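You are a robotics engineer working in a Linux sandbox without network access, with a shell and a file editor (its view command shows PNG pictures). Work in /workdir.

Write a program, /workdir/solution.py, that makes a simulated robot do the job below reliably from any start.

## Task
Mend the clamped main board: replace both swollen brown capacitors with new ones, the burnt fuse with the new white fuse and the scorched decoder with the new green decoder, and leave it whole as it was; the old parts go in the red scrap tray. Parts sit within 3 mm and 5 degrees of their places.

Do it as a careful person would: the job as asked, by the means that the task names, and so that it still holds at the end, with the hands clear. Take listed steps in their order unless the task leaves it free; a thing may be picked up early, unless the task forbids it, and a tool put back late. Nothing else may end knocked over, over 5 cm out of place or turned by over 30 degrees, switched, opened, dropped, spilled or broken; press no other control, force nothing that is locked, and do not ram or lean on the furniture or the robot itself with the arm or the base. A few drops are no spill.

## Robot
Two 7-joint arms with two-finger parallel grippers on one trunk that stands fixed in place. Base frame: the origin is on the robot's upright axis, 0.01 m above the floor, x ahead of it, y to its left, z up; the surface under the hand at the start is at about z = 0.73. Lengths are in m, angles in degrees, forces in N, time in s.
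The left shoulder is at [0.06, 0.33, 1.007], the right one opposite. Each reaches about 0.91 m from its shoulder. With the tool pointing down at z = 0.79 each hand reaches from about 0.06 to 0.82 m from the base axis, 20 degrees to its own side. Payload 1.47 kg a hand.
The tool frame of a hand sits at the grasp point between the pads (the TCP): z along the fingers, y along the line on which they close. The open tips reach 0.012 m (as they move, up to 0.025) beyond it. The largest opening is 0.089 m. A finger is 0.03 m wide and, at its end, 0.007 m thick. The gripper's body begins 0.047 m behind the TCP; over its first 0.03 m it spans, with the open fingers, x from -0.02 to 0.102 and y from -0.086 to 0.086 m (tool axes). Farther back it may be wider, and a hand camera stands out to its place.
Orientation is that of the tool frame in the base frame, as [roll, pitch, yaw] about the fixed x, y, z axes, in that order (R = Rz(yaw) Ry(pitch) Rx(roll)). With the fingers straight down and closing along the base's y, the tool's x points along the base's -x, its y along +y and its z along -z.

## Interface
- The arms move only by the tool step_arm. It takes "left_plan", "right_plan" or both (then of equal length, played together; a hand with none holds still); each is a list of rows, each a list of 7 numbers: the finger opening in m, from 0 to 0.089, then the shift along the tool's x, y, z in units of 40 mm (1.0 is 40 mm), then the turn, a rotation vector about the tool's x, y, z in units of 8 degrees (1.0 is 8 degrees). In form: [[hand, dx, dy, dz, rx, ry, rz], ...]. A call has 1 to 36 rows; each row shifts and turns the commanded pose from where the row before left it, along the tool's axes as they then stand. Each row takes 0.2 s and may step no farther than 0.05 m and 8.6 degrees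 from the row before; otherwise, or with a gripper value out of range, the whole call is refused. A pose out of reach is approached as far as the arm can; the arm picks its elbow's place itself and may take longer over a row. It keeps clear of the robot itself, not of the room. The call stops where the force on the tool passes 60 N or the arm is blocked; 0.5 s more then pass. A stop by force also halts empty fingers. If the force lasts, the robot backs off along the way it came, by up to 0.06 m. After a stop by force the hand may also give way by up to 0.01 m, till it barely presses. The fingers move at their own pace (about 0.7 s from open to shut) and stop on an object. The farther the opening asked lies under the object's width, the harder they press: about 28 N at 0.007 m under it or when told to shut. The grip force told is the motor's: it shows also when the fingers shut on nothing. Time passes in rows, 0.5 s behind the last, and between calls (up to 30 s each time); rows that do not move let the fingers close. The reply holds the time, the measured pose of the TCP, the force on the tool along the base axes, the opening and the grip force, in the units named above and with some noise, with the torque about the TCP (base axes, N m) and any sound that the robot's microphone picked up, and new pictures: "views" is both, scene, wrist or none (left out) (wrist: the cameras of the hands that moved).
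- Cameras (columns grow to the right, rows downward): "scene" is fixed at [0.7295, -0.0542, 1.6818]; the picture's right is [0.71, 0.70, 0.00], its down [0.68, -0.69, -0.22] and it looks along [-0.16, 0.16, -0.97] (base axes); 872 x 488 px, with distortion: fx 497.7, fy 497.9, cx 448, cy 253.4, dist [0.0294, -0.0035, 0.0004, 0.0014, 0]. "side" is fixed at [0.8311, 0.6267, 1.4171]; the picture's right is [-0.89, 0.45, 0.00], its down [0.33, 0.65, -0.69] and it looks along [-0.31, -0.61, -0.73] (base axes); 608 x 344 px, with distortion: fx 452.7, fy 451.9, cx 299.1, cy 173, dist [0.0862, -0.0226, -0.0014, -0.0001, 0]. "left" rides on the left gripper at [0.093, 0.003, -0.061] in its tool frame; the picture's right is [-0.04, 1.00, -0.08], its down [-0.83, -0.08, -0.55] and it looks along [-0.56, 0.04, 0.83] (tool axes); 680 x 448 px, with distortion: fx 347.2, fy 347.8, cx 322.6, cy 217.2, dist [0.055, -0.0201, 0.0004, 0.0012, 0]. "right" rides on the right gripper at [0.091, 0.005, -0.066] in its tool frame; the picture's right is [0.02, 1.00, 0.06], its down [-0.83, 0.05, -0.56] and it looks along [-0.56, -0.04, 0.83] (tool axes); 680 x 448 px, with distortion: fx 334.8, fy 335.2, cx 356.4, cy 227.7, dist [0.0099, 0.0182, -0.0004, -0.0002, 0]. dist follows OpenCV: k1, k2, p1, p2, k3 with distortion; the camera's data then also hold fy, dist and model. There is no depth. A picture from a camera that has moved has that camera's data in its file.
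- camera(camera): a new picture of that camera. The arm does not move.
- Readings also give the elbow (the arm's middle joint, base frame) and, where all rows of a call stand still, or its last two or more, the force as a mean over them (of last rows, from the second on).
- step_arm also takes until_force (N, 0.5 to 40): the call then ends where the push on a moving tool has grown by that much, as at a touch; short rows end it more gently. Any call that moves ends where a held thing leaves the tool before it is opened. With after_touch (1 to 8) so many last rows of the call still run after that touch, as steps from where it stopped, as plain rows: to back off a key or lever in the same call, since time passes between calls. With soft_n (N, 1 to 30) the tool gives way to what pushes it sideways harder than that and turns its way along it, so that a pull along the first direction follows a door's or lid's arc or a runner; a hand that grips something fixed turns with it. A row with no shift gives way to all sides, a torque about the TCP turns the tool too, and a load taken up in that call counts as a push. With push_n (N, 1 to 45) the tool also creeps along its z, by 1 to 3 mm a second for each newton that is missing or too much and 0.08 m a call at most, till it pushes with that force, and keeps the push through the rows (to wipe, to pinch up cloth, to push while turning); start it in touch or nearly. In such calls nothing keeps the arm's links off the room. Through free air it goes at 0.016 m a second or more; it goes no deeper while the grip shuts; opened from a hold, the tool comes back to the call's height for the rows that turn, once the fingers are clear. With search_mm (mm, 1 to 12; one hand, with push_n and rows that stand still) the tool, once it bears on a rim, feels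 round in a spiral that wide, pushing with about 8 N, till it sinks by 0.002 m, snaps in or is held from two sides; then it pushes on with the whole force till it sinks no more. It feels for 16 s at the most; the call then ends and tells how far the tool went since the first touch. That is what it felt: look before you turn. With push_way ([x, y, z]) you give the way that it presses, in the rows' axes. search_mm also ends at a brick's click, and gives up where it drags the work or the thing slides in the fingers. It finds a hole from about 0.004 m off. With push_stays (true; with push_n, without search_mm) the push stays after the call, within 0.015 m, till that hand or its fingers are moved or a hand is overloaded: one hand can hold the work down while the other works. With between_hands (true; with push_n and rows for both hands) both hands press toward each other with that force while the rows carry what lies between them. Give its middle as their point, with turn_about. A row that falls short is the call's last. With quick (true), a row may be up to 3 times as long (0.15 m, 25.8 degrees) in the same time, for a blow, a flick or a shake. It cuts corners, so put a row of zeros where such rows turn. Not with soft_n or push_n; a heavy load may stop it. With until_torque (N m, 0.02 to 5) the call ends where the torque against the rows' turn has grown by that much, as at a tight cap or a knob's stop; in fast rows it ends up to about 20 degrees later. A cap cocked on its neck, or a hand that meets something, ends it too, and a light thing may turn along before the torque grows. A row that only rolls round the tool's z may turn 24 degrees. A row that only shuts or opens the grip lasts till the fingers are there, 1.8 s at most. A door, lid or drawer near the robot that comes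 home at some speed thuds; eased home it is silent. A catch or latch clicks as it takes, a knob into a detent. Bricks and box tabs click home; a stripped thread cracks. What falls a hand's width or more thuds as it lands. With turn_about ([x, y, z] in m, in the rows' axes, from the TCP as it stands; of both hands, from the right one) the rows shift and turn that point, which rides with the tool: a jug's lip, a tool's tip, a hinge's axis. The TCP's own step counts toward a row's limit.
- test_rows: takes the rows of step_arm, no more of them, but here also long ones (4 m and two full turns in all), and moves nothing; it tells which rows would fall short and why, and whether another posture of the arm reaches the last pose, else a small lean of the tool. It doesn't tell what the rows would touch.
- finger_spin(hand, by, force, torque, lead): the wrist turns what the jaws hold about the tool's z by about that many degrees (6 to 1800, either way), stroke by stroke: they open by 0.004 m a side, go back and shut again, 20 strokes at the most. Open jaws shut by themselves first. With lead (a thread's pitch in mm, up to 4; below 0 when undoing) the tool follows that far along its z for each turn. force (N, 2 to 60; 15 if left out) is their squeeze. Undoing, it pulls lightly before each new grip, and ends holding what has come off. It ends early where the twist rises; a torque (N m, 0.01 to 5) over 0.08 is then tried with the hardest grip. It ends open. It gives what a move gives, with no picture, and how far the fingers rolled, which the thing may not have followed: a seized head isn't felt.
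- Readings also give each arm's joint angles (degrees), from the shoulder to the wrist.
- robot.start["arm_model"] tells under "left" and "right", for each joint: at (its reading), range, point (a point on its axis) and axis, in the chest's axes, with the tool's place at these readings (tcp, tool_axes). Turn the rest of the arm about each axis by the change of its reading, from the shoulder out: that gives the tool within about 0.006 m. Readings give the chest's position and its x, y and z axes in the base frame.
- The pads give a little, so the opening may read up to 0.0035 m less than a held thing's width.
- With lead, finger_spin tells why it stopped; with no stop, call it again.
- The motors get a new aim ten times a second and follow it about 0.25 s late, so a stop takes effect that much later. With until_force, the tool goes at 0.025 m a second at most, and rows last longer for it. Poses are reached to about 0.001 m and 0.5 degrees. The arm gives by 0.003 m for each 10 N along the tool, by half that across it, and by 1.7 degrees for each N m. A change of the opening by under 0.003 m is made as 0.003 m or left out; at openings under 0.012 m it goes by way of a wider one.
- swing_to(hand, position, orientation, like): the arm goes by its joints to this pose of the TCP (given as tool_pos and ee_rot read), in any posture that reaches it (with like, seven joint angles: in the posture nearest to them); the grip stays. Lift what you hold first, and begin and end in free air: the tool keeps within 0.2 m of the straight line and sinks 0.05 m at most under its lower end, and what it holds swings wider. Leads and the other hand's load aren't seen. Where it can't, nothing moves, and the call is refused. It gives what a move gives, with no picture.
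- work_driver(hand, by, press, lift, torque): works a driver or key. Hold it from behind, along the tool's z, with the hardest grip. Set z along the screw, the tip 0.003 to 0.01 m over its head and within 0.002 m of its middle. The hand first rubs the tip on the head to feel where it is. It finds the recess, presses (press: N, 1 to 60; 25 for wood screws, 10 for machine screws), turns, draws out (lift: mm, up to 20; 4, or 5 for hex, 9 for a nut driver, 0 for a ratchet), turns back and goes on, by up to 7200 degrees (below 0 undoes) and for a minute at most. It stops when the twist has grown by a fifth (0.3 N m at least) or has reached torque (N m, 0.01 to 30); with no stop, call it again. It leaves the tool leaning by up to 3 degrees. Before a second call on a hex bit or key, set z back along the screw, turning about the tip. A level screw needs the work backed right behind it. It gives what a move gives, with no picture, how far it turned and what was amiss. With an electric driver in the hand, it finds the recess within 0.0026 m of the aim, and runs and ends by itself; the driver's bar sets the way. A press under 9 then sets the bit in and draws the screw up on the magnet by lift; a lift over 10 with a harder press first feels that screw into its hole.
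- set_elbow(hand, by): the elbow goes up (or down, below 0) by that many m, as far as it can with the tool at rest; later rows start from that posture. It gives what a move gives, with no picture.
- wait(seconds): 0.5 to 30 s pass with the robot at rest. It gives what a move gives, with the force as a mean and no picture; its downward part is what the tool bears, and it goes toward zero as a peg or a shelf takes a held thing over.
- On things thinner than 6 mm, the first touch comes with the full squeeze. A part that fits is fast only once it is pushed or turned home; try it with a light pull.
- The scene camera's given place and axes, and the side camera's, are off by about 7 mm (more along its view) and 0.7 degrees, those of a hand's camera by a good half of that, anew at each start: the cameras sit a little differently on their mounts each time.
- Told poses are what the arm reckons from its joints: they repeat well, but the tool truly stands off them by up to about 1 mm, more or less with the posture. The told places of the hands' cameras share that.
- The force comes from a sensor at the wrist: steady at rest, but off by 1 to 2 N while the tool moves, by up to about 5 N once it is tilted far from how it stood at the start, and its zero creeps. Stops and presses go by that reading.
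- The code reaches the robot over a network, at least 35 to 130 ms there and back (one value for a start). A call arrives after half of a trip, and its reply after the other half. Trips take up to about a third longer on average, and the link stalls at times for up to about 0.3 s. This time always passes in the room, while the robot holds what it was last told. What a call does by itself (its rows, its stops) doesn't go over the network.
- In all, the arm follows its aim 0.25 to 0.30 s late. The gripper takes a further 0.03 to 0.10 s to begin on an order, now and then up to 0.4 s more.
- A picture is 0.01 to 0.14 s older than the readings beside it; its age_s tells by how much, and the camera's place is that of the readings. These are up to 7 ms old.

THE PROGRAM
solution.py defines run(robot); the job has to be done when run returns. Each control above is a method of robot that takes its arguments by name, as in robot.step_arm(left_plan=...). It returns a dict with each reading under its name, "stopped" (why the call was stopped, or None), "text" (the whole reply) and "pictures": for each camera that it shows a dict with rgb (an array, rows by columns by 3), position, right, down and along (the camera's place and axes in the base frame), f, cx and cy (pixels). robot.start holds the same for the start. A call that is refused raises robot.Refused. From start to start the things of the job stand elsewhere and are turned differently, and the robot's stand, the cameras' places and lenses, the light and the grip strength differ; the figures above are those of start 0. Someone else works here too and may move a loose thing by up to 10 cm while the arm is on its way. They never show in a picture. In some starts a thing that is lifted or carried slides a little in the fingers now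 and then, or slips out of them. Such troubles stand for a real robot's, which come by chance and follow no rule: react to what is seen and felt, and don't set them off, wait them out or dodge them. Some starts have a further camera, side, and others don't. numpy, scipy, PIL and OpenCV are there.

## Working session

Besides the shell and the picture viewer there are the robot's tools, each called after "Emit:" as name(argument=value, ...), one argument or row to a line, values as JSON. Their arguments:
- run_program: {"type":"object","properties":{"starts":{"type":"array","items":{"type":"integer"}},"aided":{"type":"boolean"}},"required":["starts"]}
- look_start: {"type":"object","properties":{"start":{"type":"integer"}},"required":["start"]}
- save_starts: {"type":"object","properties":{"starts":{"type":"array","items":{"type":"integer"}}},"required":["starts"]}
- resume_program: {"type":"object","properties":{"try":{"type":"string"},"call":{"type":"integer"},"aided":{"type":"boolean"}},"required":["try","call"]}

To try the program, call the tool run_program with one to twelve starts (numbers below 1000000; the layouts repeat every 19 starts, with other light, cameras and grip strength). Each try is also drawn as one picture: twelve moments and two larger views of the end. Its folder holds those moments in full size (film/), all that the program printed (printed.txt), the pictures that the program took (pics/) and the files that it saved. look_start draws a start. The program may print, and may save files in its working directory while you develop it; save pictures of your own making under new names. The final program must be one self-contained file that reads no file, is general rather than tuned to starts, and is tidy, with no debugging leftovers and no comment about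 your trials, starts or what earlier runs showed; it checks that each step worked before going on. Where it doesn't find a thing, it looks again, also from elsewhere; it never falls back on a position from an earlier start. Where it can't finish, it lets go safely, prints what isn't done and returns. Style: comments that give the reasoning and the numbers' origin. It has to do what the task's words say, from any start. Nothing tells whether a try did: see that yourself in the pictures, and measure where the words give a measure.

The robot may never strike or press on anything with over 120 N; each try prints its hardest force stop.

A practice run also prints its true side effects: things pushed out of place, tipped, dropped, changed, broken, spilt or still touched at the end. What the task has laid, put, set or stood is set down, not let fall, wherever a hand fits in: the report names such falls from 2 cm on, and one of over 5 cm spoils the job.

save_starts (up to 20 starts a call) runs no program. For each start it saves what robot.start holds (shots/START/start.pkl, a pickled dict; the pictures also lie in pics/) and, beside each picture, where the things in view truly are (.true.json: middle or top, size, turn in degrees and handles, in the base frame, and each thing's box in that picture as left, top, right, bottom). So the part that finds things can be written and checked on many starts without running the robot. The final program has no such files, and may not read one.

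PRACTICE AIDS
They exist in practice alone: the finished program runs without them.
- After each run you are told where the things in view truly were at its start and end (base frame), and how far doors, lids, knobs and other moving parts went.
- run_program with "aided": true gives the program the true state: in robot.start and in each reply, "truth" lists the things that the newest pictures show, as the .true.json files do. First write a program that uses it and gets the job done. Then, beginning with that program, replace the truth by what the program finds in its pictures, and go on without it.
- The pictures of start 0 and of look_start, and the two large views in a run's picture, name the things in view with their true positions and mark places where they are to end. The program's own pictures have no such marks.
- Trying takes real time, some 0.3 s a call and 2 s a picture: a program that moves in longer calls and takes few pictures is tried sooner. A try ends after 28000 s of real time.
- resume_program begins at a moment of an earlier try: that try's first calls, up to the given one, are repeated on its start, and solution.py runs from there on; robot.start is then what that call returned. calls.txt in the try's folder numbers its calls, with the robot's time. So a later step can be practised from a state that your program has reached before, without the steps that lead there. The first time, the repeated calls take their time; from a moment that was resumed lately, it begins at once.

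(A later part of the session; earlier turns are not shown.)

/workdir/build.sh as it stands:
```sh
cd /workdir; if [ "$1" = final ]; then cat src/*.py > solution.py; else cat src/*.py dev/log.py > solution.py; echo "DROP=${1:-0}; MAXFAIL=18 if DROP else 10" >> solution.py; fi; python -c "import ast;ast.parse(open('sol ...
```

```bash
cd /workdir && sed -n 181,560p src/d_job.py
```

```text
        for distance, yaw, tilt, opening in ((0.21, -80, 34, 0.02), (0.2, -30, 5, 0.05), (0.21, 0, 55, OPEN),
                                             (0.2, 30, 10, 0.02), (0.21, 80, 34, OPEN)):
            arm.set_grip(opening)
            shots.append((self.look_at(arm, bench.board[:3, 3], distance, yaw, tilt), arm.at, arm.width))
        correction = np.zeros(6)

        def corrected(view, place):
            return lambda x: view.t @ inverse(view.t @ nudge(correction + x[:6])) @ place(x)

        def board(x):
            return bench.board @ nudge([*x[6:9], 0, 0, x[9]])

        fingers = [Finger(view, width, side, corrected(view, lambda x, at=at: at))
                   for view, at, width in shots for side in (-1, 1)]
        plates = [Outline(view, bench.PLATE, green, corrected(view, lambda x: scaled(board(x), bench.k + x[10])))
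                  for view, _, _ in shots]
        correction = fit(fingers, (4, 4, 6, 0.3, 0.3, 0.3), (24, 12, 6, 3, 2))[0]
        x, support = fit(plates, (*[0.001] * 6, 10, 10, 10, 3, 0.04), (40, 30, 20, 12, 6, 3, 2))
        if support < 0.4:
            raise Failed("the %s camera's pictures of the board do not agree" % arm.name)
        bench.board, bench.k = board(x), bench.k + x[10]
        x = fit(fingers + plates, (4, 4, 6, 0.5, 0.5, 0.5, 3, 3, 3, 1, 0.02), (6, 3, 2, 2))[0]
        arm.eye_correction, bench.board, bench.k = correction + x[:6], board(x), bench.k + x[10]
        for view, _, _ in shots:
            view.t = view.t @ nudge(arm.eye_correction)
        return [(view, scaled(bench.board, bench.k)) for view, _, _ in shots]

    def overview(self, arm, x=0.07, y=0.18):
        """A wide picture of the bench, so far beyond the board and to this arm's side of it."""
        middle = self.bench.board[:3, 3] + [x, y * arm.side, 0]
        return self.look_at(arm, middle, 0.36, -heading(middle - arm.shoulder), 40)

    def find_tray(self, views):
        bench = self.bench
        points = grid(shift([*bench.board[:2, 3], bench.level(bench.MAT_TOP)]), 0.3, 0.5, 0.004)
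        rgb, seen = map(np.array, zip(*(view.ground(points) for view in views)))
        size = bench.TRAY * bench.k if bench.tray is None else bench.tray_size
        score, t = best_rectangles((red(rgb) * seen).sum(0) / np.maximum(seen.sum(0), 1), points, 2 * size[:2],
                                   angles=range(0, 180, 5))[0]
        solid = Box(pose(), size * [-1, -1, 0], size).corners()
        x, support = fit([Outline(view, solid, red, lambda x: t @ nudge(x) @ np.diag([1 + x[6], 1 + x[7], 1, 1]), 0.3)
                          for view in views], (8, 8, 0.5, 0.1, 0.1, 5, 0.05, 0.05), (15, 8, 4, 3))
        if score < 0.3 or support < 0.35:
            raise Failed("the scrap tray was not found")
        bench.tray, bench.tray_size = t @ nudge(x), size * [1 + x[6], 1 + x[7], 1]

    def look_at_tray(self):
        """Bring the tray's pose up to date. Gives a level map of its floor, and where that is free."""
        bench = self.bench
        for distance in (0.26, 0.36):
            view = self.look_at(self.nearest(bench.tray[:3, 3]), bench.tray[:3, 3], distance)
            with suppress(Failed):
                self.find_tray([view])
                points = grid(bench.tray @ shift(3 * MM * Z), *bench.tray_size[:2] - 6 * MM, 0.003)
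                rgb, seen = view.ground(points)
                return points, ndimage.binary_closing(np.pad(resembles(rgb, rgb[seen]) & seen, 2, "edge"))[2:-2, 2:-2]
        raise Failed("the scrap tray was not found again")

    def look_at_table(self, arm, sideways=0.05):
        """Gives a level map of the table in front of the mat, where both arms reach easily, and where it is free."""
        bench = self.bench
        line = np.linspace(0.35 * X, 0.48 * X, 14) + [0, sideways * arm.side, bench.level(bench.TABLE_TOP)]
        middle = line[np.abs(bench.off_mat(line) - 0.07).argmin()]
        view = self.look_at(arm, middle, 0.28)
        view.hands += self.load_boxes(arm)
        points = grid(shift(middle), 0.08, 0.14, 0.004)
        return points, ndimage.binary_closing(bench.bare(view, points)[1]) & (bench.off_mat(points) > 0)

    def find_mat(self, views):
        bench = self.bench
        points = grid(shift([*bench.board[:2, 3], bench.level(bench.MAT_TOP)]), 0.25, 0.5, 0.004)
        standing = bench.fixtures() + [Box(bench.tray, bench.tray_size * [-1, -1, 0], bench.tray_size)]
        rgb, seen = map(np.array, zip(*(view.ground(points, standing) for view in views)))
        likeness = ((cool(rgb) * seen).sum(0) + 0.007) / (seen.sum(0) + 0.01)       # what is hidden is likely mat
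        _, t = best_rectangles(likeness, points, np.multiply(bench.MAT[1][:2], 2 * bench.k * MM), angles=range(50, 131, 2))[0]
        if apply(inverse(t), bench.tray[:3, 3])[0] < 0:
            t = t @ turn(Z, 180)

        def place(x):
            return scaled(t @ nudge(x), bench.k)

        edges = [Outline(view, block(*bench.MAT) * [1, 1, 0.02], cool, place, 0.5, standing) for view in views]
        t = t @ nudge(fit(edges, (15, 8, 0.05, 0.01, 0.01, 3), (20, 10, 5, 3))[0])
        holders = [Outline(view, block(*corners), red, place, 0.5) for view in views for corners in bench.HOLDERS]
        x, support = fit(edges + holders, (3, 3, 0.05, 0.01, 0.01, 1), (4, 3, 2))
        if support < 0.3:
            raise Failed("the mat was not found")
        bench.mat = t @ nudge(x)

    def survey(self):
        """Learn the cameras' places, the board with its print, the tray and the mat."""
        bench = self.bench = Bench()
        for arm in self.arms:
            arm.eye_correction = np.zeros(6)
            self.park(arm)
        self.find_board(self.arms[0])
        sightings, overviews = [], []
        for arm in self.arms:
            sightings += self.calibrate(arm)
            overviews.append(self.overview(arm))
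        bench.board[2, 3] = np.mean([t[2, 3] for _, t in sightings])
        bench.k = np.mean([t[2, 2] for _, t in sightings])
        bench.board_print = Print(sightings, 0.074, 0.044, bench.on_board())
        lid = shift(bench.cover.place + COVER.size[2] / 2 * Z)
        bench.cover_print = Print([(view, t @ lid) for view, t in sightings], *COVER.size[:2] / 2 - 2 * MM)
        self.find_tray(overviews)
        self.find_mat(overviews)
        for view in overviews:
            self.note_loose(view, view.t[:3, 3] + 0.35 * view.t[:3, 2], 0.33, 0.0014)

    def register(self, seat, *views):
        """Bring the board's pose up to date from its print in the first view, for it creeps on the
        mat as it is worked on. The fit is best at the seat, and it takes in that arm's own error
        there. Each view's camera is then set so that it sees the board in just that pose."""
        bench, found = self.bench, []
        behind = bench.on_board() + [box for arm in self.arms for box in self.load_boxes(arm)]
        for view in views:
            rough = bench.board_print.search(view, scaled(bench.board, bench.k), 0.03, range(-10, 11, 2), behind)
            patches = Patches(view, bench.board_print, lambda x: rough @ nudge(x), seat.place, behind)
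            x, support = fit([patches], (2.5, 2.5, 2, 0.5, 0.5, 2), (8, 3, 2))
            if support < 0.3:
                return False
            found.append(scaled(rough @ nudge(x), 1 / bench.k))
        foot = seat.place * [1, 1, 0] * bench.k
        bench.board = placed(turn(Z, heading(found[0][:3, 0])), foot, np.r_[apply(found[0], foot)[:2], bench.level(0)])
        for view, t in zip(views, found):
            view.t = bench.board @ inverse(t) @ view.t
        return True

    def hover(self, arm, seat, t):
        """Go over a pose that is given in the board's frame, look where the board is now, and give
        that pose in the base frame."""
        bench = self.bench
        self.travel(arm, shift(HOVER * Z) @ bench.board @ t, alone=False)
        if not (self.register(seat, self.look(arm)) or self.register(seat, self.look_at(arm, bench.board[:3, 3], 0.22))
                or self.register(seat, self.find_board(arm))):
            raise Failed("the board's print was not recognised")
        if apart(arm.aim, shift(HOVER * Z) @ bench.board @ t)[0] > 5 * MM:
            self.travel(arm, shift(HOVER * Z) @ bench.board @ t, alone=False)
        return bench.board @ t

    def note_loose(self, view, middle, half, step):
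        """Note the new parts that a view shows in a square, in place of those noted there before. A
        part that is not spotted again is struck off only if it should be in the middle of the view."""
        bench = self.bench
        found = [(kind, t) for _, kind, t in sorted(bench.spot_loose(view, middle, half, step), key=lambda f: -f[0])]

        def outdated(kind, t):
            inside = np.abs(t[:2, 3] - middle[:2]).max() < half / 2 and view.sees(t[None, :3, 3], bench.fixtures())[0]
            return kind in NEW_PARTS and (inside or any(apart(t, new)[0] < 0.015 for _, new in found))

        bench.loose = found + [entry for entry in bench.loose if not outdated(*entry)]

    def take_note(self, kind, near, within):
        """Take the nearest part of a kind off the list of loose parts and give its pose, or None."""
        loose = self.bench.loose
        distance, index = min(((np.linalg.norm(t[:2, 3] - near[:2]), i) for i, (other, t) in enumerate(loose)
                               if other is kind), default=(np.inf, 0))
        return loose.pop(index)[1] if distance < within else None

    def examine(self, kind, guess, by_colour=True):
        """The exact pose of a part that seems to lie at a guessed pose, from two close-ups, or None.
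        It is also found if it has rolled on or has been moved."""
        bench, guess = self.bench, self.bench.laid_flat(kind, guess)
        place, arm = guess[:3, 3], self.nearest(guess[:3, 3])
        if arm.grip < OPEN:
            arm.set_grip(OPEN)
        view = self.look_at(arm, place, 0.2)
        if by_colour:
            self.note_loose(view, place, 0.13, 0.001)
            guesses = [self.take_note(kind, place, 0.12)]
            if guesses[0] is None:
                return None
        else:
            guesses = [bench.spot_tumbled(view, guess)] if kind is COVER else [bench.spot_near(kind, view, guess), guess]
        middle = guesses[0][:3, 3] + 0.02 * unit((place - arm.shoulder) * [1, 1, 0])
        along = 0.09 * kind.rest_frame(guesses[0])[:3, 0]        # the second view shows an end
        beside = min((middle + along, middle - along), key=lambda point: abs(np.linalg.norm(point - arm.shoulder) - 0.67))
        views = [view, self.look_at(arm, beside, 0.2)]
        fits = [measure_loose(kind, views, guess, bench.k, bench.fixtures()) for guess in guesses]
        fits = [(t, support) for t, support in fits if support > 0.6 and (by_colour or bench.shows(kind, views, t))]
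        if not fits:
            return None
        t, support = max(fits, key=lambda found: found[1])
        # Two pictures tell height and lean poorly, so the part is taken to lie flat if that fits as well.
        flat, flat_support = kind.refine(views, bench.laid_flat(kind, t), bench.k, bench.fixtures(),
                                         (2, 2, 0.02, 0.02, 0.02, 4))
        if flat_support > support - 0.1 and (t[2, 3] < flat[2, 3] or bench.has_room(kind.box(flat, bench.k))):
            t = flat
        return t @ key_turn(kind, [(view, t) for view in views], bench.k) if kind.prongs else t

    def examine_cover(self, guess):
        """The pose of the cover near a guessed one, or None. It is known by the print on its top. If
        only its outline is found, it has tumbled over: its top faces down, or aside as in the guess."""
        bench, lid, t = self.bench, shift(COVER.size[2] / 2 * Z), guess
        for distance, within in ((0.2, 0.02), (0.28, 0.11), (0.2, 0.02)):
            t = bench.laid_flat(COVER, t)
            view = self.look_at(self.nearest(t[:3, 3]), t[:3, 3], distance)
            rough = bench.cover_print.search(view, scaled(t, bench.k) @ lid, within, range(0, 360, 4))
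            x, support = fit([Patches(view, bench.cover_print, lambda x: rough @ nudge(x))],
                             (2.5, 2.5, 0.05, 0.05, 0.05, 4), (6, 3, 2))
            if support > (0.8 if distance < 0.25 else 0.5):
                t = scaled(rough @ nudge(x) @ inverse(lid), 1 / bench.k)
                if distance < 0.25:
                    return t
        t = self.examine(COVER, guess, by_colour=False)
        return t if t is None or t[:3, 2] @ (guess[:3, 2] - 3 * Z) > 0 else t @ turn(X, 180)

    def found_in(self, seat, kind):
        """Whether a part is in its seat; after a mishap, a look has to tell. One that slips right above
        the seat falls back, and then stands loosely in its mouth, up to a prong's length higher. The
        board's print has edges all over, so the part must also hide the green board, or if it is green
        itself, its white socket."""
        if seat.holds or not seat.unsure:
            return bool(seat.holds)
        bench, is_green = self.bench, kind.tone is green
        arm = self.nearest(bench.seated(seat)[:3, 3])
        arm.set_grip(OPEN)
        views = [self.look_at(arm, bench.seated(seat)[:3, 3], 0.18, yaw, tilt) for yaw, tilt in ((-30, 45), (30, 10))]
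        self.register(seat, *views)
        seated = bench.seated(seat)
        t, support = max((kind.refine(views, shift(height * MM * Z) @ seated, bench.k, bench.on_board(),
                                      (1, 1, 2, 3, 3, 3), (8, 5, 3, 2)) for height in (0, 3, 6)), key=lambda found: found[1])
        level = -kind.size[2] / 2 if is_green else kind.size[2] / 2 - 2 * MM
        patch = grid(shift(level * Z), *kind.size[:2] / 2 - 1.5 * MM, 0.5 * MM) * bench.k
        for place in [seated] if is_green else [seated, t]:
            shares = [np.mean(green(view.colours(view.project(apply(place, patch)))) > 0.5) for view in views]
            if support > 0.55 and abs(max(shares) - is_green) < 0.3:        # glare may pale the green in one view
                seat.holds = kind
        return bool(seat.holds)

    def take_stock(self):
        """Keep a picture of the board and the tray, so that a part that falls later shows as a change."""
        view = self.overview(self.nearest(self.bench.tray[:3, 3]), 0.02, 0.08)
        self.register(self.bench.fuse, view)
        self.stock = view, self.bench.board

    def guesses(self, kind):
        """Where to look for a loose part, as (pose, whether its colour shows it there): where one
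        was last seen, then where something has changed, then all over the bench."""
        bench, (left, right) = self.bench, self.arms
        new = kind in NEW_PARTS
        yield from [(t, new) for other, t in bench.loose if other is kind][:3]
        earlier = self.stock
        self.take_stock()
        view, self.stock = self.stock[0], earlier
        for t in bench.spot_fallen(kind, view, *earlier):
            yield t, new and not bench.cluttered(t[:3, 3])
        for arm, x, y in ((left, 0.07, 0.18), (right, 0.07, 0.18), (left, -0.12, 0.05), (right, 0.14, -0.05)) * new:
            view = self.overview(arm, x, y)
            self.note_loose(view, view.t[:3, 3] + 0.35 * view.t[:3, 2], 0.33, 0.0014)
            yield from [(t, True) for other, t in bench.loose if other is kind][:3]

    def find(self, kind):
        """The exact pose of a loose part, which is taken off the list."""
        for guess, by_colour in self.guesses(kind):
            with suppress(OutOfSight):
                t = self.examine_cover(guess) if kind is COVER else self.examine(kind, guess, by_colour)
                if t is not None:
                    self.take_note(kind, t[:3, 3], 0.012 if kind in NEW_PARTS else 0.15)
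                    return t
            self.take_note(kind, guess[:3, 3], MM)
        raise Failed("no %s was found" % kind.name)


# ---------------------------------------------------------------- the repair

SLIDES = ((0, -3, 0), (0, 3, 0), (3, 0, 0), (-3, 0, 0), (0, 0, 14), (0, 0, -14),       # in the pads: x, z in mm, turn
          (0, -7, 0), (4, -4, 0), (0, 7, 0), (4, 4, 0), (-4, -4, 0))


class Repair(Workplace):
    """The steps of the job."""

    def seat_grips(self, arm, seat):
        """The grips with which an arm can work at a seat, in the part's frame, the best first."""
        bench = self.bench
        seated, boxes = bench.seated(seat), bench.obstacles(0.5 * MM, but=[seat])
        for grip in sorted(seat.new.seat_grips(bench.k), key=lambda grip: grip.cost + arm.strain(seated @ grip.t)):
            if grip.on(seated).clear(boxes, PLAY) and arm.reaches(shift((HOVER + 0.02) * Z) @ seated @ grip.t):
                yield grip

    def plan_pull(self, arm, seat):
        """A grip on the seated part, and a pose in the board's frame in which the other hand's shut
        fingers hold the board down. The closer they are to the part, the less it can lever the board up."""
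        bench, helper = self.bench, self.other(arm)
        boxes, seated = bench.obstacles(2 * MM), bench.seated(seat)
        foot = np.multiply(bench.CLAMP[0][1][:2], MM)
        ahead = (heading(bench.board[:3, 0]) + 45) % 90 - 45
        presses = []
        for x, y, lean in itertools.product(range(-70, 71, 10), range(-36, 37, 12), (55, 45, 30)):
            spot = np.array([x, y, 0]) * MM
            lever = max(((foot + s * seat.place[:2]) / (foot + s * spot[:2])).max() for s in (-1, 1))
            t = placed(pointing_down(ahead, 0, -helper.side * lean), [0, -helper.side * 7 * MM, tip(0)],
                       apply(bench.board, spot * bench.k))
            if (t[1, 3] - seated[1, 3]) * helper.side > 0 and hand_clear(shift(MM * Z) @ t, 0, boxes):
                presses.append((2 * np.log(lever), t))
        grips = [(grip.cost + arm.strain(seated @ grip.t), grip) for grip in self.seat_grips(arm, seat)]
        for (_, grip), (_, press) in sorted(itertools.product(grips, presses), key=lambda pair: pair[0][0] + pair[1][0]):
            hand = seated @ grip.t
            if (np.linalg.norm(apply(hand, -0.12 * Z) - apply(press, -0.12 * Z)) > 0.13     # the bodies, roughly
                    and hand_clear(hand, grip.width + PLAY, hand_boxes(press, 0), 0.01) and helper.reaches(press)):
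                return grip, inverse(bench.board) @ press
        raise Failed("the hands cannot both get at the %s" % seat.old.name)

    def hold_down(self, helper, seat, press):
        """Press the board onto the mat with a hand's shut fingers, from a pose in the board's frame."""
        helper.set_grip(0)
        if helper.approach(shift(6 * MM * Z) @ self.hover(helper, seat, press)):
            raise Failed("something lies on the board")
        if not helper.touch(-0.012 * Z):
            raise Failed("the board was not felt")
        for force in (12, 20):
            helper.bear(force)

    def pull_out(self, arm, seat):
        """Pull a part straight up out of its seat, with a force that grows until it comes, while the
        other hand holds the board down. At full stretch an arm lifts little more than its payload;
        when its force lags by three steps, it wiggles the part once, and then gives up."""
        bench, helper = self.bench, self.other(arm)
        grip, press = self.plan_pull(arm, seat)
        self.park(arm)
        self.hold_down(helper, seat, press)
        arm.set_grip(grip.width + PLAY)
        arm.settle(self.hover(arm, seat, shift(seat.place * bench.k) @ grip.t))
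        kind, seat.holds, seat.unsure = seat.holds, None, False     # if the fingers miss, the seat is empty
        arm.close_on(kind, bench.seated(seat), grip.width)
        seat.unsure = True
        self.heard.clear()
        start = arm.at

        def loose():
            return "pop" in self.heard or arm.at[2, 3] > start[2, 3] + 5 * MM

        for force in range(0, 49, 3):
            if force > 15:
                helper.press(min(1.3 * force, 50))
            arm.bear(-force)
            if loose() or force > 15 and -arm.pressure() < force - 9:
                break
        for last_resort in (arm.wiggle, arm.relax):
            if not loose():
                last_resort()
        if not loose():
            arm.set_grip(grip.width + PLAY)
            helper.relax()
            seat.holds, seat.tight = kind, True
            raise Failed("the %s did not come out" % kind.name)
        arm.move(pose(start, [*start[:2, 3], arm.aim[2, 3]]), shift(HOVER * Z) @ start, step=0.008)
        helper.relax()
        self.park(helper)

    def put_down(self, arm, points, free, useful=lambda t: True):
        """Set the held part down where a level map has most room for it and the fingers, turned so
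        that its pose is useful. Gives that pose."""
        bench, kind = self.bench, arm.load
        step, boxes = np.linalg.norm(points[0, 1] - points[0, 0]), bench.obstacles(2 * MM)
        axes = unit([points[0, 1] - points[0, 0], points[1, 0] - points[0, 0]])
        room = np.float32(ndimage.distance_transform_edt(np.pad(free, 1)) - ndimage.distance_transform_edt(~np.pad(free, 1)))[1:-1, 1:-1] * step
        part = kind.box(arm.held, bench.k).surface(step)
        shape = np.vstack([part, hand_skin(round(arm.width + PLAY, 3))]) - arm.held[:3, 3]
        options = []
        for spin in range(-180, 180, 20):
            attitude = turn(Z, spin) @ pose(arm.level)
            around = apply(attitude, shape)
            lowest = min(around[len(part):, 2].min(), apply(attitude @ pose(arm.held), kind.solid * bench.k)[:, 2].min())
            cells = np.int32(np.round(around[around[:, 2] < lowest + 0.025] @ axes.T / step))
            size = np.abs(cells).max()
            footprint = np.zeros((2 * size + 1,) * 2, np.uint8)
            footprint[cells[:, 1] + size, cells[:, 0] + size] = 1
            merit = (np.minimum(cv2.erode(room, footprint), 0.03)
                     - 0.03 * np.linalg.norm(points - points.mean((0, 1)), axis=-1))
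            for index in np.argsort(-merit, axis=None)[:60:10]:
                t = placed(attitude, arm.held[:3, 3], points.reshape(-1, 3)[index] - lowest * Z)
                options.append((merit.flat[index] - 0.008 * (arm.strain(t) + abs(spin) / 180), t))
        possible = (t for _, t in sorted(options, key=lambda option: -option[0])
                    if hand_clear(shift(2 * MM * Z) @ t, arm.width + PLAY, boxes) and arm.reaches(t)
                    and arm.reaches(shift(HOVER * Z) @ t))
        best = next(possible, None)
        if best is None:
```

```bash
cd /workdir && sed -n 561,940p src/d_job.py
```

```text
            raise Failed("there is no room to put the %s down" % kind.name)
        t = next((t for t in itertools.chain([best], possible) if useful(t @ arm.held)), best)
        self.travel(arm, shift(HOVER * Z) @ t)
        if not arm.approach(shift(8 * MM * Z) @ t) and not arm.touch(-0.02 * Z):
            raise Failed("no ground was felt under the %s" % kind.name)
        if arm.at[2, 3] > t[2, 3] + 0.018:
            raise Failed("something lies in the way of the %s" % kind.name)
        arm.bear(0.5)
        t = arm.at @ arm.held
        bench.loose.insert(0, (kind, t))
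        for opening in arm.width + np.array([0.3, 1]) * PLAY:       # a round part comes to rest between the fingers
            arm.set_grip(opening)
        arm.move_by(HOVER * Z, step=0.015)
        return t

    def set_aside(self, arm, table, useful=lambda t: True):
        """Lay the held part on the table. If it did not lie flat, it is leant over to settle on another face."""
        if arm.load.flatness(arm.level @ arm.held) < 0.7:
            arm.level = max(leans(arm.level), key=lambda t: arm.load.flatness(t @ arm.held))
        self.put_down(arm, *table, useful)

    def choose_grip(self, options, last_resort=False):
        """The cheapest (arm, grip) that is free and within reach and has not failed before, and the
        fingers' play; or None. In a tight place, less play and a smaller margin have to do."""
        options = sorted(options, key=lambda option: option[1].cost + option[0].strain(option[1].t))
        for margin, play in ((3 * MM, PLAY), (2 * MM, 8 * MM), (0.5 * MM, 5 * MM))[:2 + last_resort]:
            boxes = self.bench.obstacles(margin)
            for arm, grip in options:
                if (grip.clear(boxes, play) and arm.reaches(grip.t) and arm.reaches(shift(HOVER * grip.up()) @ grip.t)
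                        and not any(np.less(apart(grip.t, t), (3 * MM, 8)).all() for t in self.blocked)):
                    return arm, grip, play
        return None

    def pick_up(self, kind, t, arm, grip, play):
        """Lift a loose part from pose t. The fingers feel their way down, for it may have been moved.
        So thin a part as a fuse needs the tips right on the ground, so for that they feel on to it."""
        bench, up = self.bench, grip.up()
        bench.loose.insert(0, (kind, t))
        arm.set_grip(grip.width + play)
        self.travel(arm, shift(HOVER * up) @ grip.t)
        now, support = kind.refine([self.look(arm)], t, bench.k, bench.fixtures(), (0.7, 0.7, 0.7, 0.1, 0.1, 2))
        if support > 0.4:
            grip, t = grip.on(now @ inverse(t)), now
        above = kind.footprint[2] * bench.k + 4 * MM
        met = arm.approach(shift(above * up) @ grip.t)
        if not met:
            arm.settle(arm.aim)
            met = arm.touch(-up * (above + 2 * MM * isinstance(kind, Fuse)))
        if met:
            short = (arm.at[:3, 3] - grip.t[:3, 3]) @ up
            arm.bear(0)
            arm.move_by(up * max(tip(grip.width) - tip(arm.grip) + 0.5 * MM, 0))
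            if short > 2.5 * MM:
                self.blocked.append(grip.t)
                raise Failed("the fingers met something beside the %s" % kind.name)
        arm.close_on(kind, t, grip.width)
        bench.loose.pop(0)
        arm.move_by(HOVER * Z, step=0.01)

    def fetch(self, kind, t, ready):
        """Pick up a loose part from pose t with a grip that ready(pose) chooses, and give that arm. A
        part that lies too far, too close to something or the wrong way round is first laid out."""
        for _ in range(4):
            choice = ready(t)
            if choice:
                self.pick_up(kind, t, *choice)
                return choice[0]
            for places, skews in itertools.product((5, 17), ((0,), (-12, 12), (-25, 25))):
                grips = kind.any_grips(t, self.bench.k, skews, places)
                choice = self.choose_grip(itertools.product(self.arms, grips), last_resort=True)
                if choice:
                    break
            else:
                break
            table = self.look_at_table(choice[0])
            self.pick_up(kind, t, *choice)
            self.set_aside(choice[0], table, lambda t: kind.flatness(t) < 0.98 or ready(t, 0.6))
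            t = self.find(kind)
        self.bench.loose.append((kind, t))
        raise Failed("the %s cannot be gripped where it lies" % kind.name)

    def fetch_new(self, seat):
        """Pick up the part for a seat, in a grip from which it can be fitted, and give that arm."""
        bench, kind = self.bench, seat.new
        fitters = {arm: list(itertools.islice(self.seat_grips(arm, seat), 4)) for arm in self.arms}
        if not any(fitters.values()):
            raise Failed("no hand can get at the seat of the %s" % kind.name)

        def ready(t, most_strain=2.0):
            if kind.flatness(t) < 0.7:
                return None
            if kind is COVER:
                options = [(arm, grip.on(t)) for arm in self.arms for grip in fitters[arm]]
            else:
                options = [(arm, grip) for arm in self.arms for grip in kind.ready_grips(t, bench.k)
                           if fitters[self.other(arm) if kind.prongs else arm]]
            for arm, grip in options:
                fitter = self.other(arm) if kind.prongs else arm
                grip.cost += fitters[fitter][0].cost + fitter.strain(bench.seated(seat) @ fitters[fitter][0].t)
            return self.choose_grip((arm, grip) for arm, grip in options if arm.strain(grip.t) < most_strain)

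        arm = self.fetch(kind, self.find(kind), ready)
        return self.hand_over(arm, seat) if kind.prongs else arm

    def measure_held(self, arm, views, slack, keyed=True, also=()):
        """Find how a part sits in a hand; the pads leave it free mainly in their plane. Edges are
        sought near by only, for the socket below has stronger ones; while the fit is poor, other
        guesses are tried. The first view is the hand's own, and the other arm's may disagree by the
        slack in mm. Gives the part's pose as each view has it, or None."""
        kind, k, fits = arm.load, self.bench.k, []
        slides = [moved(arm.held, (x, 0, z, 0, pivot, 0)) for x, z, pivot in SLIDES]
        guesses = (arm.held, *(inverse(arm.at) @ t for t in also), *slides)
        for held, first_reaches in itertools.product(guesses, ((5, 4), (12, 8, 5))):
            places = [lambda x, other=other: shift(x[6:] * MM * other) @ arm.at @ moved(held, x) for other in (0, 1)]
            outlines = [outline for view, place in zip(views, places)
                        for outline in kind.outlines(view, place, k) + keyed * kind.marks(view, place, arm.at @ held, k)]
            x, support = fit(outlines, (2, 0.3, 2, 2, 4, 1.5, slack, slack, slack), (*first_reaches, 3, 2, 2))
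            distance, angle = apart(arm.held, moved(held, x))       # the farther it must have slid, the less likely
            doubt = sum(kind.doubt(view, place(x), k) for view, place in zip(views, places))
            fits.append((support - doubt - min(0.015 * distance / MM + 0.008 * angle, 0.15), [place(x) for place in places]))
            if fits[-1][0] > 0.87:
                break
        support, poses = max(fits, key=lambda found: found[0])
        if support < 0.4:
            return None
        arm.held = inverse(arm.at) @ poses[0]
        return poses

    def measure_offered(self, giver, views):
        """Find how the part sits in the hand that offers it, and which way round. The taker's view,
        if there is one yet, shows its top, which leaves only quarter turns to choose from. Gives the
        pose as the taker sees it."""
        kind, k, top_seen = giver.load, self.bench.k, len(views) > 1
        poses = self.measure_held(giver, views, 1, top_seen)
        if poses is None:
            raise Failed("the %s does not sit in the fingers as it should" % kind.name)
        rolled = kind.roll(views[1], poses[1], k) if top_seen else pose()
        sightings = [(view, t @ rolled) for view, t in zip(views, poses)]
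        turned = rolled @ key_turn(kind, sightings, k, 90 if top_seen else 10)
        giver.held = giver.held @ turned
        return poses[-1] @ turned

    def meeting_pose(self, giver):
        """Where a hand offers a part: low over the bare table, leaning so that the hands form a V."""
        return pose(pointing_down(90 * giver.side, -45), (0.43, 0, self.bench.level(0) + 0.09))

    def hand_over(self, giver, seat):
        """The other hand takes the part by its top, in a grip that suits the seat."""
        taker, kind = self.other(giver), giver.load
        self.travel(giver, self.meeting_pose(giver))
        part = self.measure_offered(giver, [self.look(giver)])
        boxes = [box.widened(MM) for box in hand_boxes(giver.at, giver.width)]

        def deepest(grip):
            """The grip, drawn back as far as the giver's fingers make necessary, or None."""
            drawn_back = (grip.on(part @ shift(back * MM * Z)) for back in range(6))
            return next((grip for grip in drawn_back if grip.clear(boxes, PLAY)), None)

        def before(grip):
            return part @ shift(0.05 * Z) @ grip.t

        def best_grip():
            for grip in self.seat_grips(taker, seat):
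                if (deepest(grip) and taker.reaches(before(grip))
                        and taker.at_ease(taker.solve(deepest(grip).t, taker.posture(before(grip))))):
                    return grip
            raise Failed("the %s cannot be handed over as it is held" % kind.name)

        grip = best_grip()
        taker.set_grip(grip.width + PLAY)
        self.travel(taker, before(grip), alone=False)
        part = self.measure_offered(giver, [self.look(giver), self.look(taker)])
        grip = best_grip()
        if apart(taker.aim, before(grip))[1] > 20:      # the part is rolled otherwise than it first seemed
            self.travel(taker, before(grip), alone=False)
        grip = deepest(grip)
        taker.move(shift(0.02 * part[:3, 2]) @ grip.t)
        try:
            if taker.approach(shift(2 * MM * part[:3, 2]) @ grip.t):
                raise Failed("the fingers bumped into the %s" % kind.name)
            taker.settle(taker.aim)         # pads that close off its middle would cant it
            taker.move(grip.t)
            taker.close_on(kind, part, grip.width)
            giver.set_grip(OPEN)
        finally:
            taker.move(taker.aim @ shift(-0.05 * Z))
        return taker

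    def sight(self, arm, seat):
        """Measure the held part against the board in both hands' cameras. Each picture shows both,
        so the errors of the arms and cameras drop out, and a slide in the fingers is noticed. The
        seat may also have set the part upright."""
        views = [self.look(arm), self.look(self.other(arm))]
        for count in (2, 1):
            if self.register(seat, *views[:count]):
                t, seated = arm.at @ arm.held, self.bench.seated(seat)
                upright = [frame(Z, t[:3, 1], seated[:3, 3] + height * MM * Z) for height in (3, 7)]
                poses = self.measure_held(arm, views[:count], 0.1, also=upright * int(t[2, 3] < seated[2, 3] + 9 * MM))
                if poses:
                    arm.held = arm.held @ arm.load.roll(views[0], poses[0], self.bench.k)
                return

    def set_in(self, arm, seat):
        """Bring the held part down into its seat and press, until it snaps home or starts to slide in
        the fingers. The mouths guide it from 1.2 mm off. If it has not entered, or a side load has made
        the seat push it out again, it is lifted, measured anew and tried again."""
        bench, kind = self.bench, seat.new
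        places = [shift(seat.place * bench.k) @ turn(Z, yaw) for yaw in ((0, 180) if kind is FUSE else (0,))]
        foot, entry = kind.solid[:, 2].min() * bench.k * Z, kind.entry * bench.k * MM

        def hand(place):
            return bench.board @ place @ inverse(arm.held)

        def offset():
            """The part's height over its home, its foot's distance to the side, and its lean."""
            off = inverse(bench.board @ place) @ arm.at @ arm.held
            return off[2, 3], np.linalg.norm(apply(off, foot)[:2]), apart(off, pose())[1]

        place = min(places, key=lambda place: arm.strain(hand(place)) - 9 * arm.reaches(hand(place)))
        self.park(self.other(arm))
        self.hover(arm, seat, place @ inverse(arm.held))
        arm.settle(shift(0.015 * Z) @ hand(place))
        self.other(arm).set_grip(OPEN)
        self.watch(arm, apply(arm.at @ arm.held, foot))
        for _ in range(4):
            self.sight(arm, seat)
            arm.settle(shift(0.01 * Z) @ hand(place))
            self.heard.clear()
            if arm.touch(-0.013 * Z):
                arm.push_in(hand(place)[:3, 3], MM, entry)
                arm.relax()
                if "snap" in self.heard:
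                    return
                self.sight(arm, seat)
                height, aside, lean = offset()
                if height < entry and aside < 1.3 * MM and lean < 8:
                    if kind.prongs and lean > 2:     # it snaps home only upright, so it is turned about its foot
                        arm.move(placed(hand(place), apply(arm.held, foot), apply(arm.at @ arm.held, foot)), loaded=True)
                        arm.relax()
                    if offset()[0] < height + 1.2 * MM:
                        return
            arm.move_by(0.013 * Z, step=0.004)
        raise Failed("the %s did not go in" % kind.name)

    def press_home(self, arm, seat):
        """Press on the top of a part that stands in its seat, with the shut fingers: flat, or if the
        hand leans, with their lower corner."""
        bench, kind = self.bench, seat.new
        tilt = 10 * round(np.degrees(np.arcsin(arm.aim[2, 0])) / 10)
        top = placed(pointing_down(heading(arm.aim[:3, 0]), tilt), lowest_point(0, tilt),
                     apply(bench.seated(seat), kind.size[2] * bench.k / 2 * Z))
        arm.set_grip(0)
        arm.settle(shift(0.011 * Z) @ top)
        if not arm.touch(-0.015 * Z):
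            seat.holds = None
            raise Slipped(kind, top)
        arm.push_in(top[:3, 3], 4 * MM)
        for force in (32, 39, 47):      # a push fit takes up to about 42 N
            if "snap" not in self.heard and arm.at[2, 3] > top[2, 3] - 4 * MM:
                arm.press(force)
        arm.relax()
        arm.move(shift(0.03 * Z) @ top, step=0.012)

    def fit_new(self, seat):
        """Put the new part into a seat. One that stands in it but would not snap home is taken out again."""
        if self.found_in(seat, seat.new):
            arm = self.nearest(self.bench.seated(seat)[:3, 3])
            self.pull_out(arm, seat)
        else:
            arm = self.fetch_new(seat)
        self.heard.clear()
        seat.unsure = True
        try:
            self.set_in(arm, seat)
        except Failed as trouble:
            in_mouth = isinstance(trouble, Slipped) and apart(trouble.t, self.bench.seated(seat))[0] < 0.012
            if not in_mouth and "snap" not in self.heard:
                raise
        seat.holds = seat.new
        arm.set_grip(arm.width + PLAY)
        arm.move_by(0.03 * Z, step=0.012)
        if "snap" not in self.heard:
            self.press_home(arm, seat)
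        if "snap" not in self.heard:
            raise Failed("the %s did not snap home" % seat.new.name)

    def remove(self, seat):
        """Take the old part out of a seat, or up from where it has fallen, and lay it in the tray.
        Room for a part is always sought before it is taken, so that it can be carried low and straight."""
        bench, kind = self.bench, seat.old
        arm = self.nearest(bench.tray[:3, 3])
        try:
            t = None if self.found_in(seat, kind) else self.find(kind)
        except Failed:
            t, seat.holds = None, kind      # it is nowhere else, so the fingers try its seat
        floor = self.look_at_tray()
        if seat.holds:
            arm = self.nearest(bench.seated(seat)[:3, 3]) if seat.tight else arm
            self.pull_out(arm, seat)
        elif bench.in_tray(t[:3, 3]):
            return
        else:
            self.fetch(kind, t, lambda t, *_: self.choose_grip((arm, grip) for grip in kind.any_grips(t, bench.k)))
        t = self.put_down(arm, *floor)
        self.look_at_tray()
        if not bench.in_tray(t[:3, 3]):
            raise Failed("the %s has missed the tray" % kind.name)
        self.take_note(kind, t[:3, 3], 0.012)

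    def uncover(self, seat):
        """Take the cover off and stand it on the table. One that has fallen is picked up and stood there, too."""
        if self.found_in(seat, COVER):
            arm = self.nearest(self.bench.seated(seat)[:3, 3])
            table = self.look_at_table(arm, 0.17)
            self.pull_out(arm, seat)
        else:
            table = self.look_at_table(self.arms[1], 0)
            arm = self.fetch_new(seat)
        self.set_aside(arm, table)

    def let_go(self):
        """Take the hands out of the work, lay down what they hold, and park them."""
        bench = self.bench
        for arm in sorted(self.arms, key=lambda arm: not arm.load):
            with suppress(Failed):
                if arm.at[2, 3] < bench.level(0) + 0.06:
                    arm.move_by(0.02 * Z, step=0.005, loaded=True)
                    arm.aim = arm.at
        for arm in sorted(self.arms, key=lambda arm: bool(arm.load)) * 2:
            with suppress(Failed):
                if arm.load:
                    self.set_aside(arm, self.look_at_table(arm))
                self.park(arm)

    def attempt(self, step, *arguments):
        """Try a step up to seven times, clearing up after each mishap. True if it worked."""
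        for _ in range(7):
            try:
                step(*arguments)
                return True
            except (Failed, ValueError, np.linalg.LinAlgError) as trouble:       # the last two: nothing in a picture
                print("Trouble:", trouble)
                self.let_go()
        return False

    def mend(self):
        """Do the steps in the task's order, each only if those it rests on are done. Gives what is not done."""
        if not self.attempt(self.survey):
            return ["everything: the bench could not be made out"]
        bench, undone = self.bench, []

        def do(step, seat, what, possible=True):
            seat.unsure = False
            if not (possible and self.attempt(self.take_stock) and self.attempt(step, seat)):
                undone.append(what)

        def replace(seats, possible=True):
            for seat in seats:
                do(self.remove, seat, "scrapping the " + seat.old.name, possible)
            for seat in seats:
                do(self.fit_new, seat, "fitting the " + seat.new.name, not seat.holds)

        replace(bench.capacitors)
        replace([bench.fuse])
        do(self.uncover, bench.cover, "setting the shield cover aside")
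        uncovered = not bench.cover.holds
        replace([bench.decoder], uncovered)
        if uncovered:
            do(self.fit_new, bench.cover, "putting the shield cover back")
        return undone


def run(robot):
    repair = Repair(robot)
    undone = repair.mend()
    repair.let_go()
    print("Not done: " + "; ".join(undone) if undone else "The board is mended.")
```

```bash
cd /workdir && cat ev2 ls2; ls; ls dev | head -100; cat dev/rr.py dev/res.py dev/ed.py; ls runs 2>/dev/null | tail -20
```

```text
# ev2 RUN FROM TO : key events, compact
W=260 ./ev $1 $2 $3 | grep -v "fit [^e]\|fit examine \|TOUCH\|measure_off\|plan_pull\|^[0-9]*:lag" | sed -E 's/T\(//g; s/\.[0-9]([] ])/\1/g; s/capacitor/cap/g; s/ [0-9.]+s$//; s/^[0-9]+:([0-9]+) camera (.).*/@\1\2/' | cut -c1-${C:-140} | awk '/^@/{printf "%s ",$0; next}{print}'
# ls2 RUN FROM TO : all calls, compact
W=${W:-130} ./lg $1 $2 $3 a | grep -v "measure_held\|register\|measure_loose" | sed -E 's/^[0-9]+:([0-9]+) [0-9.]+ (st )?/\1 /; s/^[0-9]+:# //'
build.sh
dev
dr
dump.py
ev
ev2
lg
ls2
pics
runs
sec
shots
solution.py
src
start0
G.npy
a1.py
a2.py
a3.py
a4.py
a5.py
a6.py
a7.py
a8.py
a9.py
base.py
blk.py
c1.py
c2.py
cal0L.npy
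cal0R.npy
cal1.py
cal2.py
cal4L.npy
cal4R.npy
cal7L.npy
cal7R.npy
cal_0.pkl
cal_011_start20.pkl
cal_011_start25.pkl
cal_011_start30.pkl
cal_011_start31.pkl
cal_011_start36.pkl
cal_4.pkl
cal_7.pkl
e0.py
e1.py
e2.py
e3.py
e30.py
e31.py
e32.py
e33.py
e34.py
e35.py
e36.py
e37.py
e38.py
e39.py
e4.py
e40.py
e41.py
e42.py
e43.py
e5.py
e6.py
e7.py
e8.py
e9.py
ed.py
fing.py
fing2.py
h1.py
i1.py
i2.py
i3.py
ins.py
j1.py
j2.py
j3.py
j4.py
j5.py
k1.py
k2.py
kin.py
lay.py
log.py
mont.py
off.py
p1.py
p2.py
pp.py
pulls.py
pulls2.py
r12.py
res.py
rr.py
s0.txt
s90.txt
sim.py
slips.py
st.py
sv.py
t1.py
t2.py
t3.py
t30.py
t31.py
t32.py
t33.py
t34.py
t35.py
t36.py
t37.py
t38.py
from off import *
import json
KINDS={k.name:k for k in(CAPACITOR,OLD_CAPACITOR,DECODER,OLD_DECODER,FUSE,OLD_FUSE,COVER)}; KINDS[None]=None
class Run:
    def __init__(s,name):
        s.R=R=sorted(glob.glob('/workdir/runs/'+name+'*'))[0]+'/'
        s.start,s.rec,pr=pickle.load(open(R+'rec.pkl','rb'))
        for p in s.start['pictures'].values(): p['rgb']=np.zeros((4,4,3))
        s.Refused=Exception; s.J=Repair(s); s.B=s.J.bench; s.log=open(R+'log.txt').read().split('\n')
        s.ns=sorted(s.rec); s.fs=[f for f in sorted(glob.glob(R+'pics/*.png'),key=lambda f:int(f.split('/')[-1].split('_')[0])) if not f.split('/')[-1].startswith('000')]
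        for n,im,h in zip(('board_print','cover_print'),pr,((.074,.044),COVER.size[:2]/2-2*MM)):
            p=Print.__new__(Print); p.points=grid(pose(),*h,Print.STEP); p.image=np.float32(im); setattr(s.B,n,p)
    def camera(s,camera):
        f=s.fs[s.ns.index(s.n)]; p=json.load(open(f[:-3]+'json')); p['rgb']=cv2.imread(f)[:,:,::-1]; s.raw=p['rgb']; return dict(pictures={camera:p})
    def state(s,n):
        st=s.rec[n]; s.n=n
        for a,d in zip(s.J.arms,st['arms']): a.__dict__.update(d); a.load=KINDS[d['load']]
        s.B.__dict__.update(st['bench']); s.B.loose=[(KINDS[e[0]],*e[1:]) for e in st['loose']]
        for x,h in zip(s.B.seats,st['holds']): x.holds=KINDS[h]
    def V(s,n):
        s.state(n); h=s.fs[s.ns.index(n)][:-4].split('_')[-1]; s.arm=None if h=='scene' else s.J.arms[h=='right']; v=s.J.look(s.arm); v.raw=s.raw; return v
    def cams(s,line,before=0,after=0):
        c=[(i,int(l.split()[0])) for i,l in enumerate(s.log) if ' camera ' in l and l[0]!='#']
        return ([n for i,n in c if i<line][-before:] if before else [])+[n for i,n in c if i>=line][:after]
def zoom(v,center,r=40,S=4,hulls=(),dots=()):
    c=np.int32(v.project(center)); M=np.array([[S,0,-(c[0]-r)*S],[0,S,-(c[1]-r)*S]],float)
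    im=cv2.warpAffine(np.ascontiguousarray(v.raw),M,(2*r*S,2*r*S),flags=cv2.INTER_CUBIC); P=lambda p:(v.project(p)-(c-r))*S
    for h in hulls: cv2.polylines(im,[cv2.convexHull(np.int32(P(h)*16))],True,(255,0,0),1,cv2.LINE_AA,4)
    for d in dots: cv2.circle(im,tuple(np.int32(P(d)).tolist()),2,(255,0,0),-1)
    return im
def parthulls(kind,t,k):
    b=-kind.size[2]/2/MM
    return [apply(t,kind.body*k)]+[apply(t,block((x-a/2,-c/2,b-5.1),(x+a/2,c/2,b))*k) for x,a,c in kind.prongs]
e=lambda t:((t[:3,3]*1000).round(1),Rotation.from_matrix(t[:3,:3]).as_euler('xyz',degrees=True).round(1))
# res.py RUN CALL 'code' [STOCKCALL]: solution.py that takes up the state at that camera call and runs the code (J, B, left, right)
import sys,pickle,base64,os,glob,json
from rr import *
r=Run(sys.argv[1]); n=int(sys.argv[2]); os.system('sh /workdir/build.sh')
stock=None
if len(sys.argv)>4:
    m=int(sys.argv[4]); v=r.V(m); r.J.register(r.B.fuse,v); p=r.camera('x')['pictures']['x']; p['rgb']=cv2.imencode('.png',p['rgb'])[1]
    stock=(p,v.t,[(b.t,b.half) for b in v.hands],r.B.board)
blob=base64.b64encode(pickle.dumps((r.start['arm_model'],r.rec[n],[np.float16(p.image) for p in(r.B.board_print,r.B.cover_print)],stock)))
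open('/workdir/solution.py','a').write('''
import base64
STATE=pickle.loads(base64.b64decode(%r))
def _run(robot):
    K={k.name:k for k in(CAPACITOR,OLD_CAPACITOR,DECODER,OLD_DECODER,FUSE,OLD_FUSE,COVER)}; K[None]=None
    J=Repair(robot); B=J.bench; st=STATE[1]; left,right=J.arms
    for a,d in zip(J.arms,st['arms']): a.__dict__.update(d); a.load=K[d['load']]
    B.__dict__.update(st['bench']); B.loose=[(K[e[0]],*e[1:]) for e in st['loose']]
    for x,h in zip(B.seats,st['holds']): x.holds=K[h]
    for n,im,h in zip(('board_print','cover_print'),STATE[2],((.074,.044),COVER.size[:2]/2-2*MM)):
        p=Print.__new__(Print); p.points=grid(pose(),*h,Print.STEP); p.image=np.float32(im); setattr(B,n,p)
    if STATE[3]:
        p,t,hs,b=STATE[3]; p['rgb']=cv2.imdecode(p['rgb'],1); v=View(p,[Box(a,-h,h) for a,h in hs]); v.t=t; J.stock=v,b
    %s
'''%(blob,sys.argv[3].replace('\n','\n    ')))
import re
def sub(f,a,b,n=1):
    f='/workdir/src/'+f+'.py' if '/' not in f else f; s=open(f).read(); assert a in s,(f,a[:60]); open(f,'w').write(s.replace(a,b) if n==0 else s.replace(a,b,n))
def method(f,name,text,nth=0):
    """replace a def (with its indentation) by text"""
    f='/workdir/src/'+f+'.py'; s=open(f).read(); m=list(re.finditer(r'^( *)def %s\('%name,s,re.M))[nth]; ind=len(m.group(1))
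    e=re.compile(r'\n+(?= {0,%d}\S)'%ind).search(s,m.end()); end=e.start() if e else len(s.rstrip('\n'))
    open(f,'w').write(s[:m.start()]+text.strip('\n')+s[end:] if text else s[:m.start()]+s[end:].lstrip('\n'))
029_start112
029_start113
029_start114
030_start115
030_start116
030_start117
030_start118
030_start119
030_start120
030_start121
030_start122
031_start122
032_start123
032_start124
032_start125
032_start126
032_start127
032_start128
032_start129
032_start130
```

```bash
cd /workdir && grep -n "lies on the board" runs/032_start125/log.txt; N=$(grep -n "lies on the board" runs/032_start125/log.txt | head -1 | cut -d: -f1); sed -n "$((N-16)),$((N+24))p" runs/032_start125/log.txt | cut -c1-230
```

```text
612:# FAILED in uncover something lies on the board
#   fit register [0.1 0.1 -0.3 -0.0 -0.0 0.1] 1.00
# register T([643.6 49.5 771.8] [0.0 0.0 -84.0]) 1.2917
# >> uncover (seat:cover)
# found_in -> True 0.0s
414 623.8 sw R 0  [350.4 -380.3 969.8] F [0.4 0.0 0.2] w 88.9 [-9 -35 0 148 0 67 -9]  
415 625.3 sw L 0  [429.1 184.7 931.8] F [0.3 -1.2 1.0] w 18.7 [20 -20 0 148 0 38 0]  
416 camera left
# plan_pull -> (Grip(T([-8.0 0.0 21.2] [180.0 -20.0 0.0]) 41.1 c0.8) T([105.9 46.5 19.4] [-125.0 0.0 90.0])) 0.3s
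417 627.3 sw L 0  [350.0 380.4 970.1] F [0.2 -0.6 0.6] w 18.7 [-9 -35 0 148 0 67 -9]  
418 628.8 st R 1  [350.3 -380.1 969.5] F [-0.1 0.1 0.0] w 0.0  
419 631.5 sw R 0  [699.8 -50.6 857.7] F [-0.1 0.0 0.0] w 0.0 [7 52 1 69 59 69 -25]  
420 633.3 st R 2  [700.5 -51.5 835.7] F [0.0 0.1 0.0] w 0.0  
421 camera right
#   fit register [-0.2 -0.3 -0.1 -0.0 -0.0 0.2] 0.31
# register T([642.1 50.6 771.8] [0.0 0.0 -84.0]) 1.2917
422 636.4 st R 2 until_=4 [699.6 -51.2 797.4] F [0.1 0.1 0.3] w 0.0 stopped in row 2 (right hand): TOUCH 
# FAILED in uncover something lies on the board
# >> let_go ()
423 638.6 st R 4  [699.4 -50.8 817.2] F [0.0 0.0 -0.1] w 0.0  
424 640.0 st R 3  [699.3 -50.0 858.9] F [0.0 0.0 0.1] w 0.0  
425 642.6 sw R 0  [350.3 -380.3 969.7] F [0.4 0.4 0.0] w 0.0 [-9 -35 0 148 0 67 -9]  
# >> uncover (seat:cover)
# found_in -> True 0.0s
426 644.3 sw L 0  [429.3 184.7 931.2] F [0.2 -0.9 0.6] w 18.7 [20 -20 1 148 0 38 0]  
427 camera left
# plan_pull -> (Grip(T([-0.0 -0.0 22.6] [180.0 0.0 180.0]) 41.1 c0.0) T([102.3 -0.0 21.8] [-135.0 0.0 90.0])) 0.3s
428 646.3 sw L 0  [349.2 380.2 970.7] F [0.1 -0.7 0.5] w 18.7 [-9 -35 0 148 0 67 -9]  
429 647.1 st R 1  [350.1 -380.4 969.6] F [0.4 0.1 0.2] w 0.0  
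430 649.7 sw R 0  [652.8 -51.0 858.4] F [0.2 0.1 0.2] w 0.0 [13 40 -1 85 54 61 -24]  
431 650.7 st R 2  [653.2 -50.9 839.4] F [0.0 0.2 0.1] w 0.0  
432 camera right
#   fit register [0.3 -0.0 0.2 0.0 -0.1 -0.1] 0.93
# register T([642.7 49.7 771.8] [0.0 0.0 -84.0]) 1.2917
433 653.4 st R 2 until_=4 [653.6 -51.9 799.5] F [0.1 0.2 0.4] w 0.0  
434 655.3 st R 6 until_=3 [653.7 -52.0 793.2] F [0.0 0.1 0.5] w 0.0 stopped in row 6 (right hand): TOUCH 
435 656.1 st R 1  [653.0 -52.4 793.4] F [3.9 1.2 9.0] w 0.0  
436 657.0 st R 1  [653.0 -52.6 793.2] F [4.2 2.4 15.1] w 0.0  
437 658.2 st L 1  [349.7 380.3 969.7] F [0.1 -0.7 0.5] w 55.0  
438 661.8 sw L 0  [664.5 5.0 857.5] F [0.0 -0.7 0.6] w 55.0 [29 51 -3 57 2 70 122]  
439 662.8 st L 2  [664.9 5.5 856.4] F [-0.2 -0.5 0.5] w 55.0  
440 camera left
```

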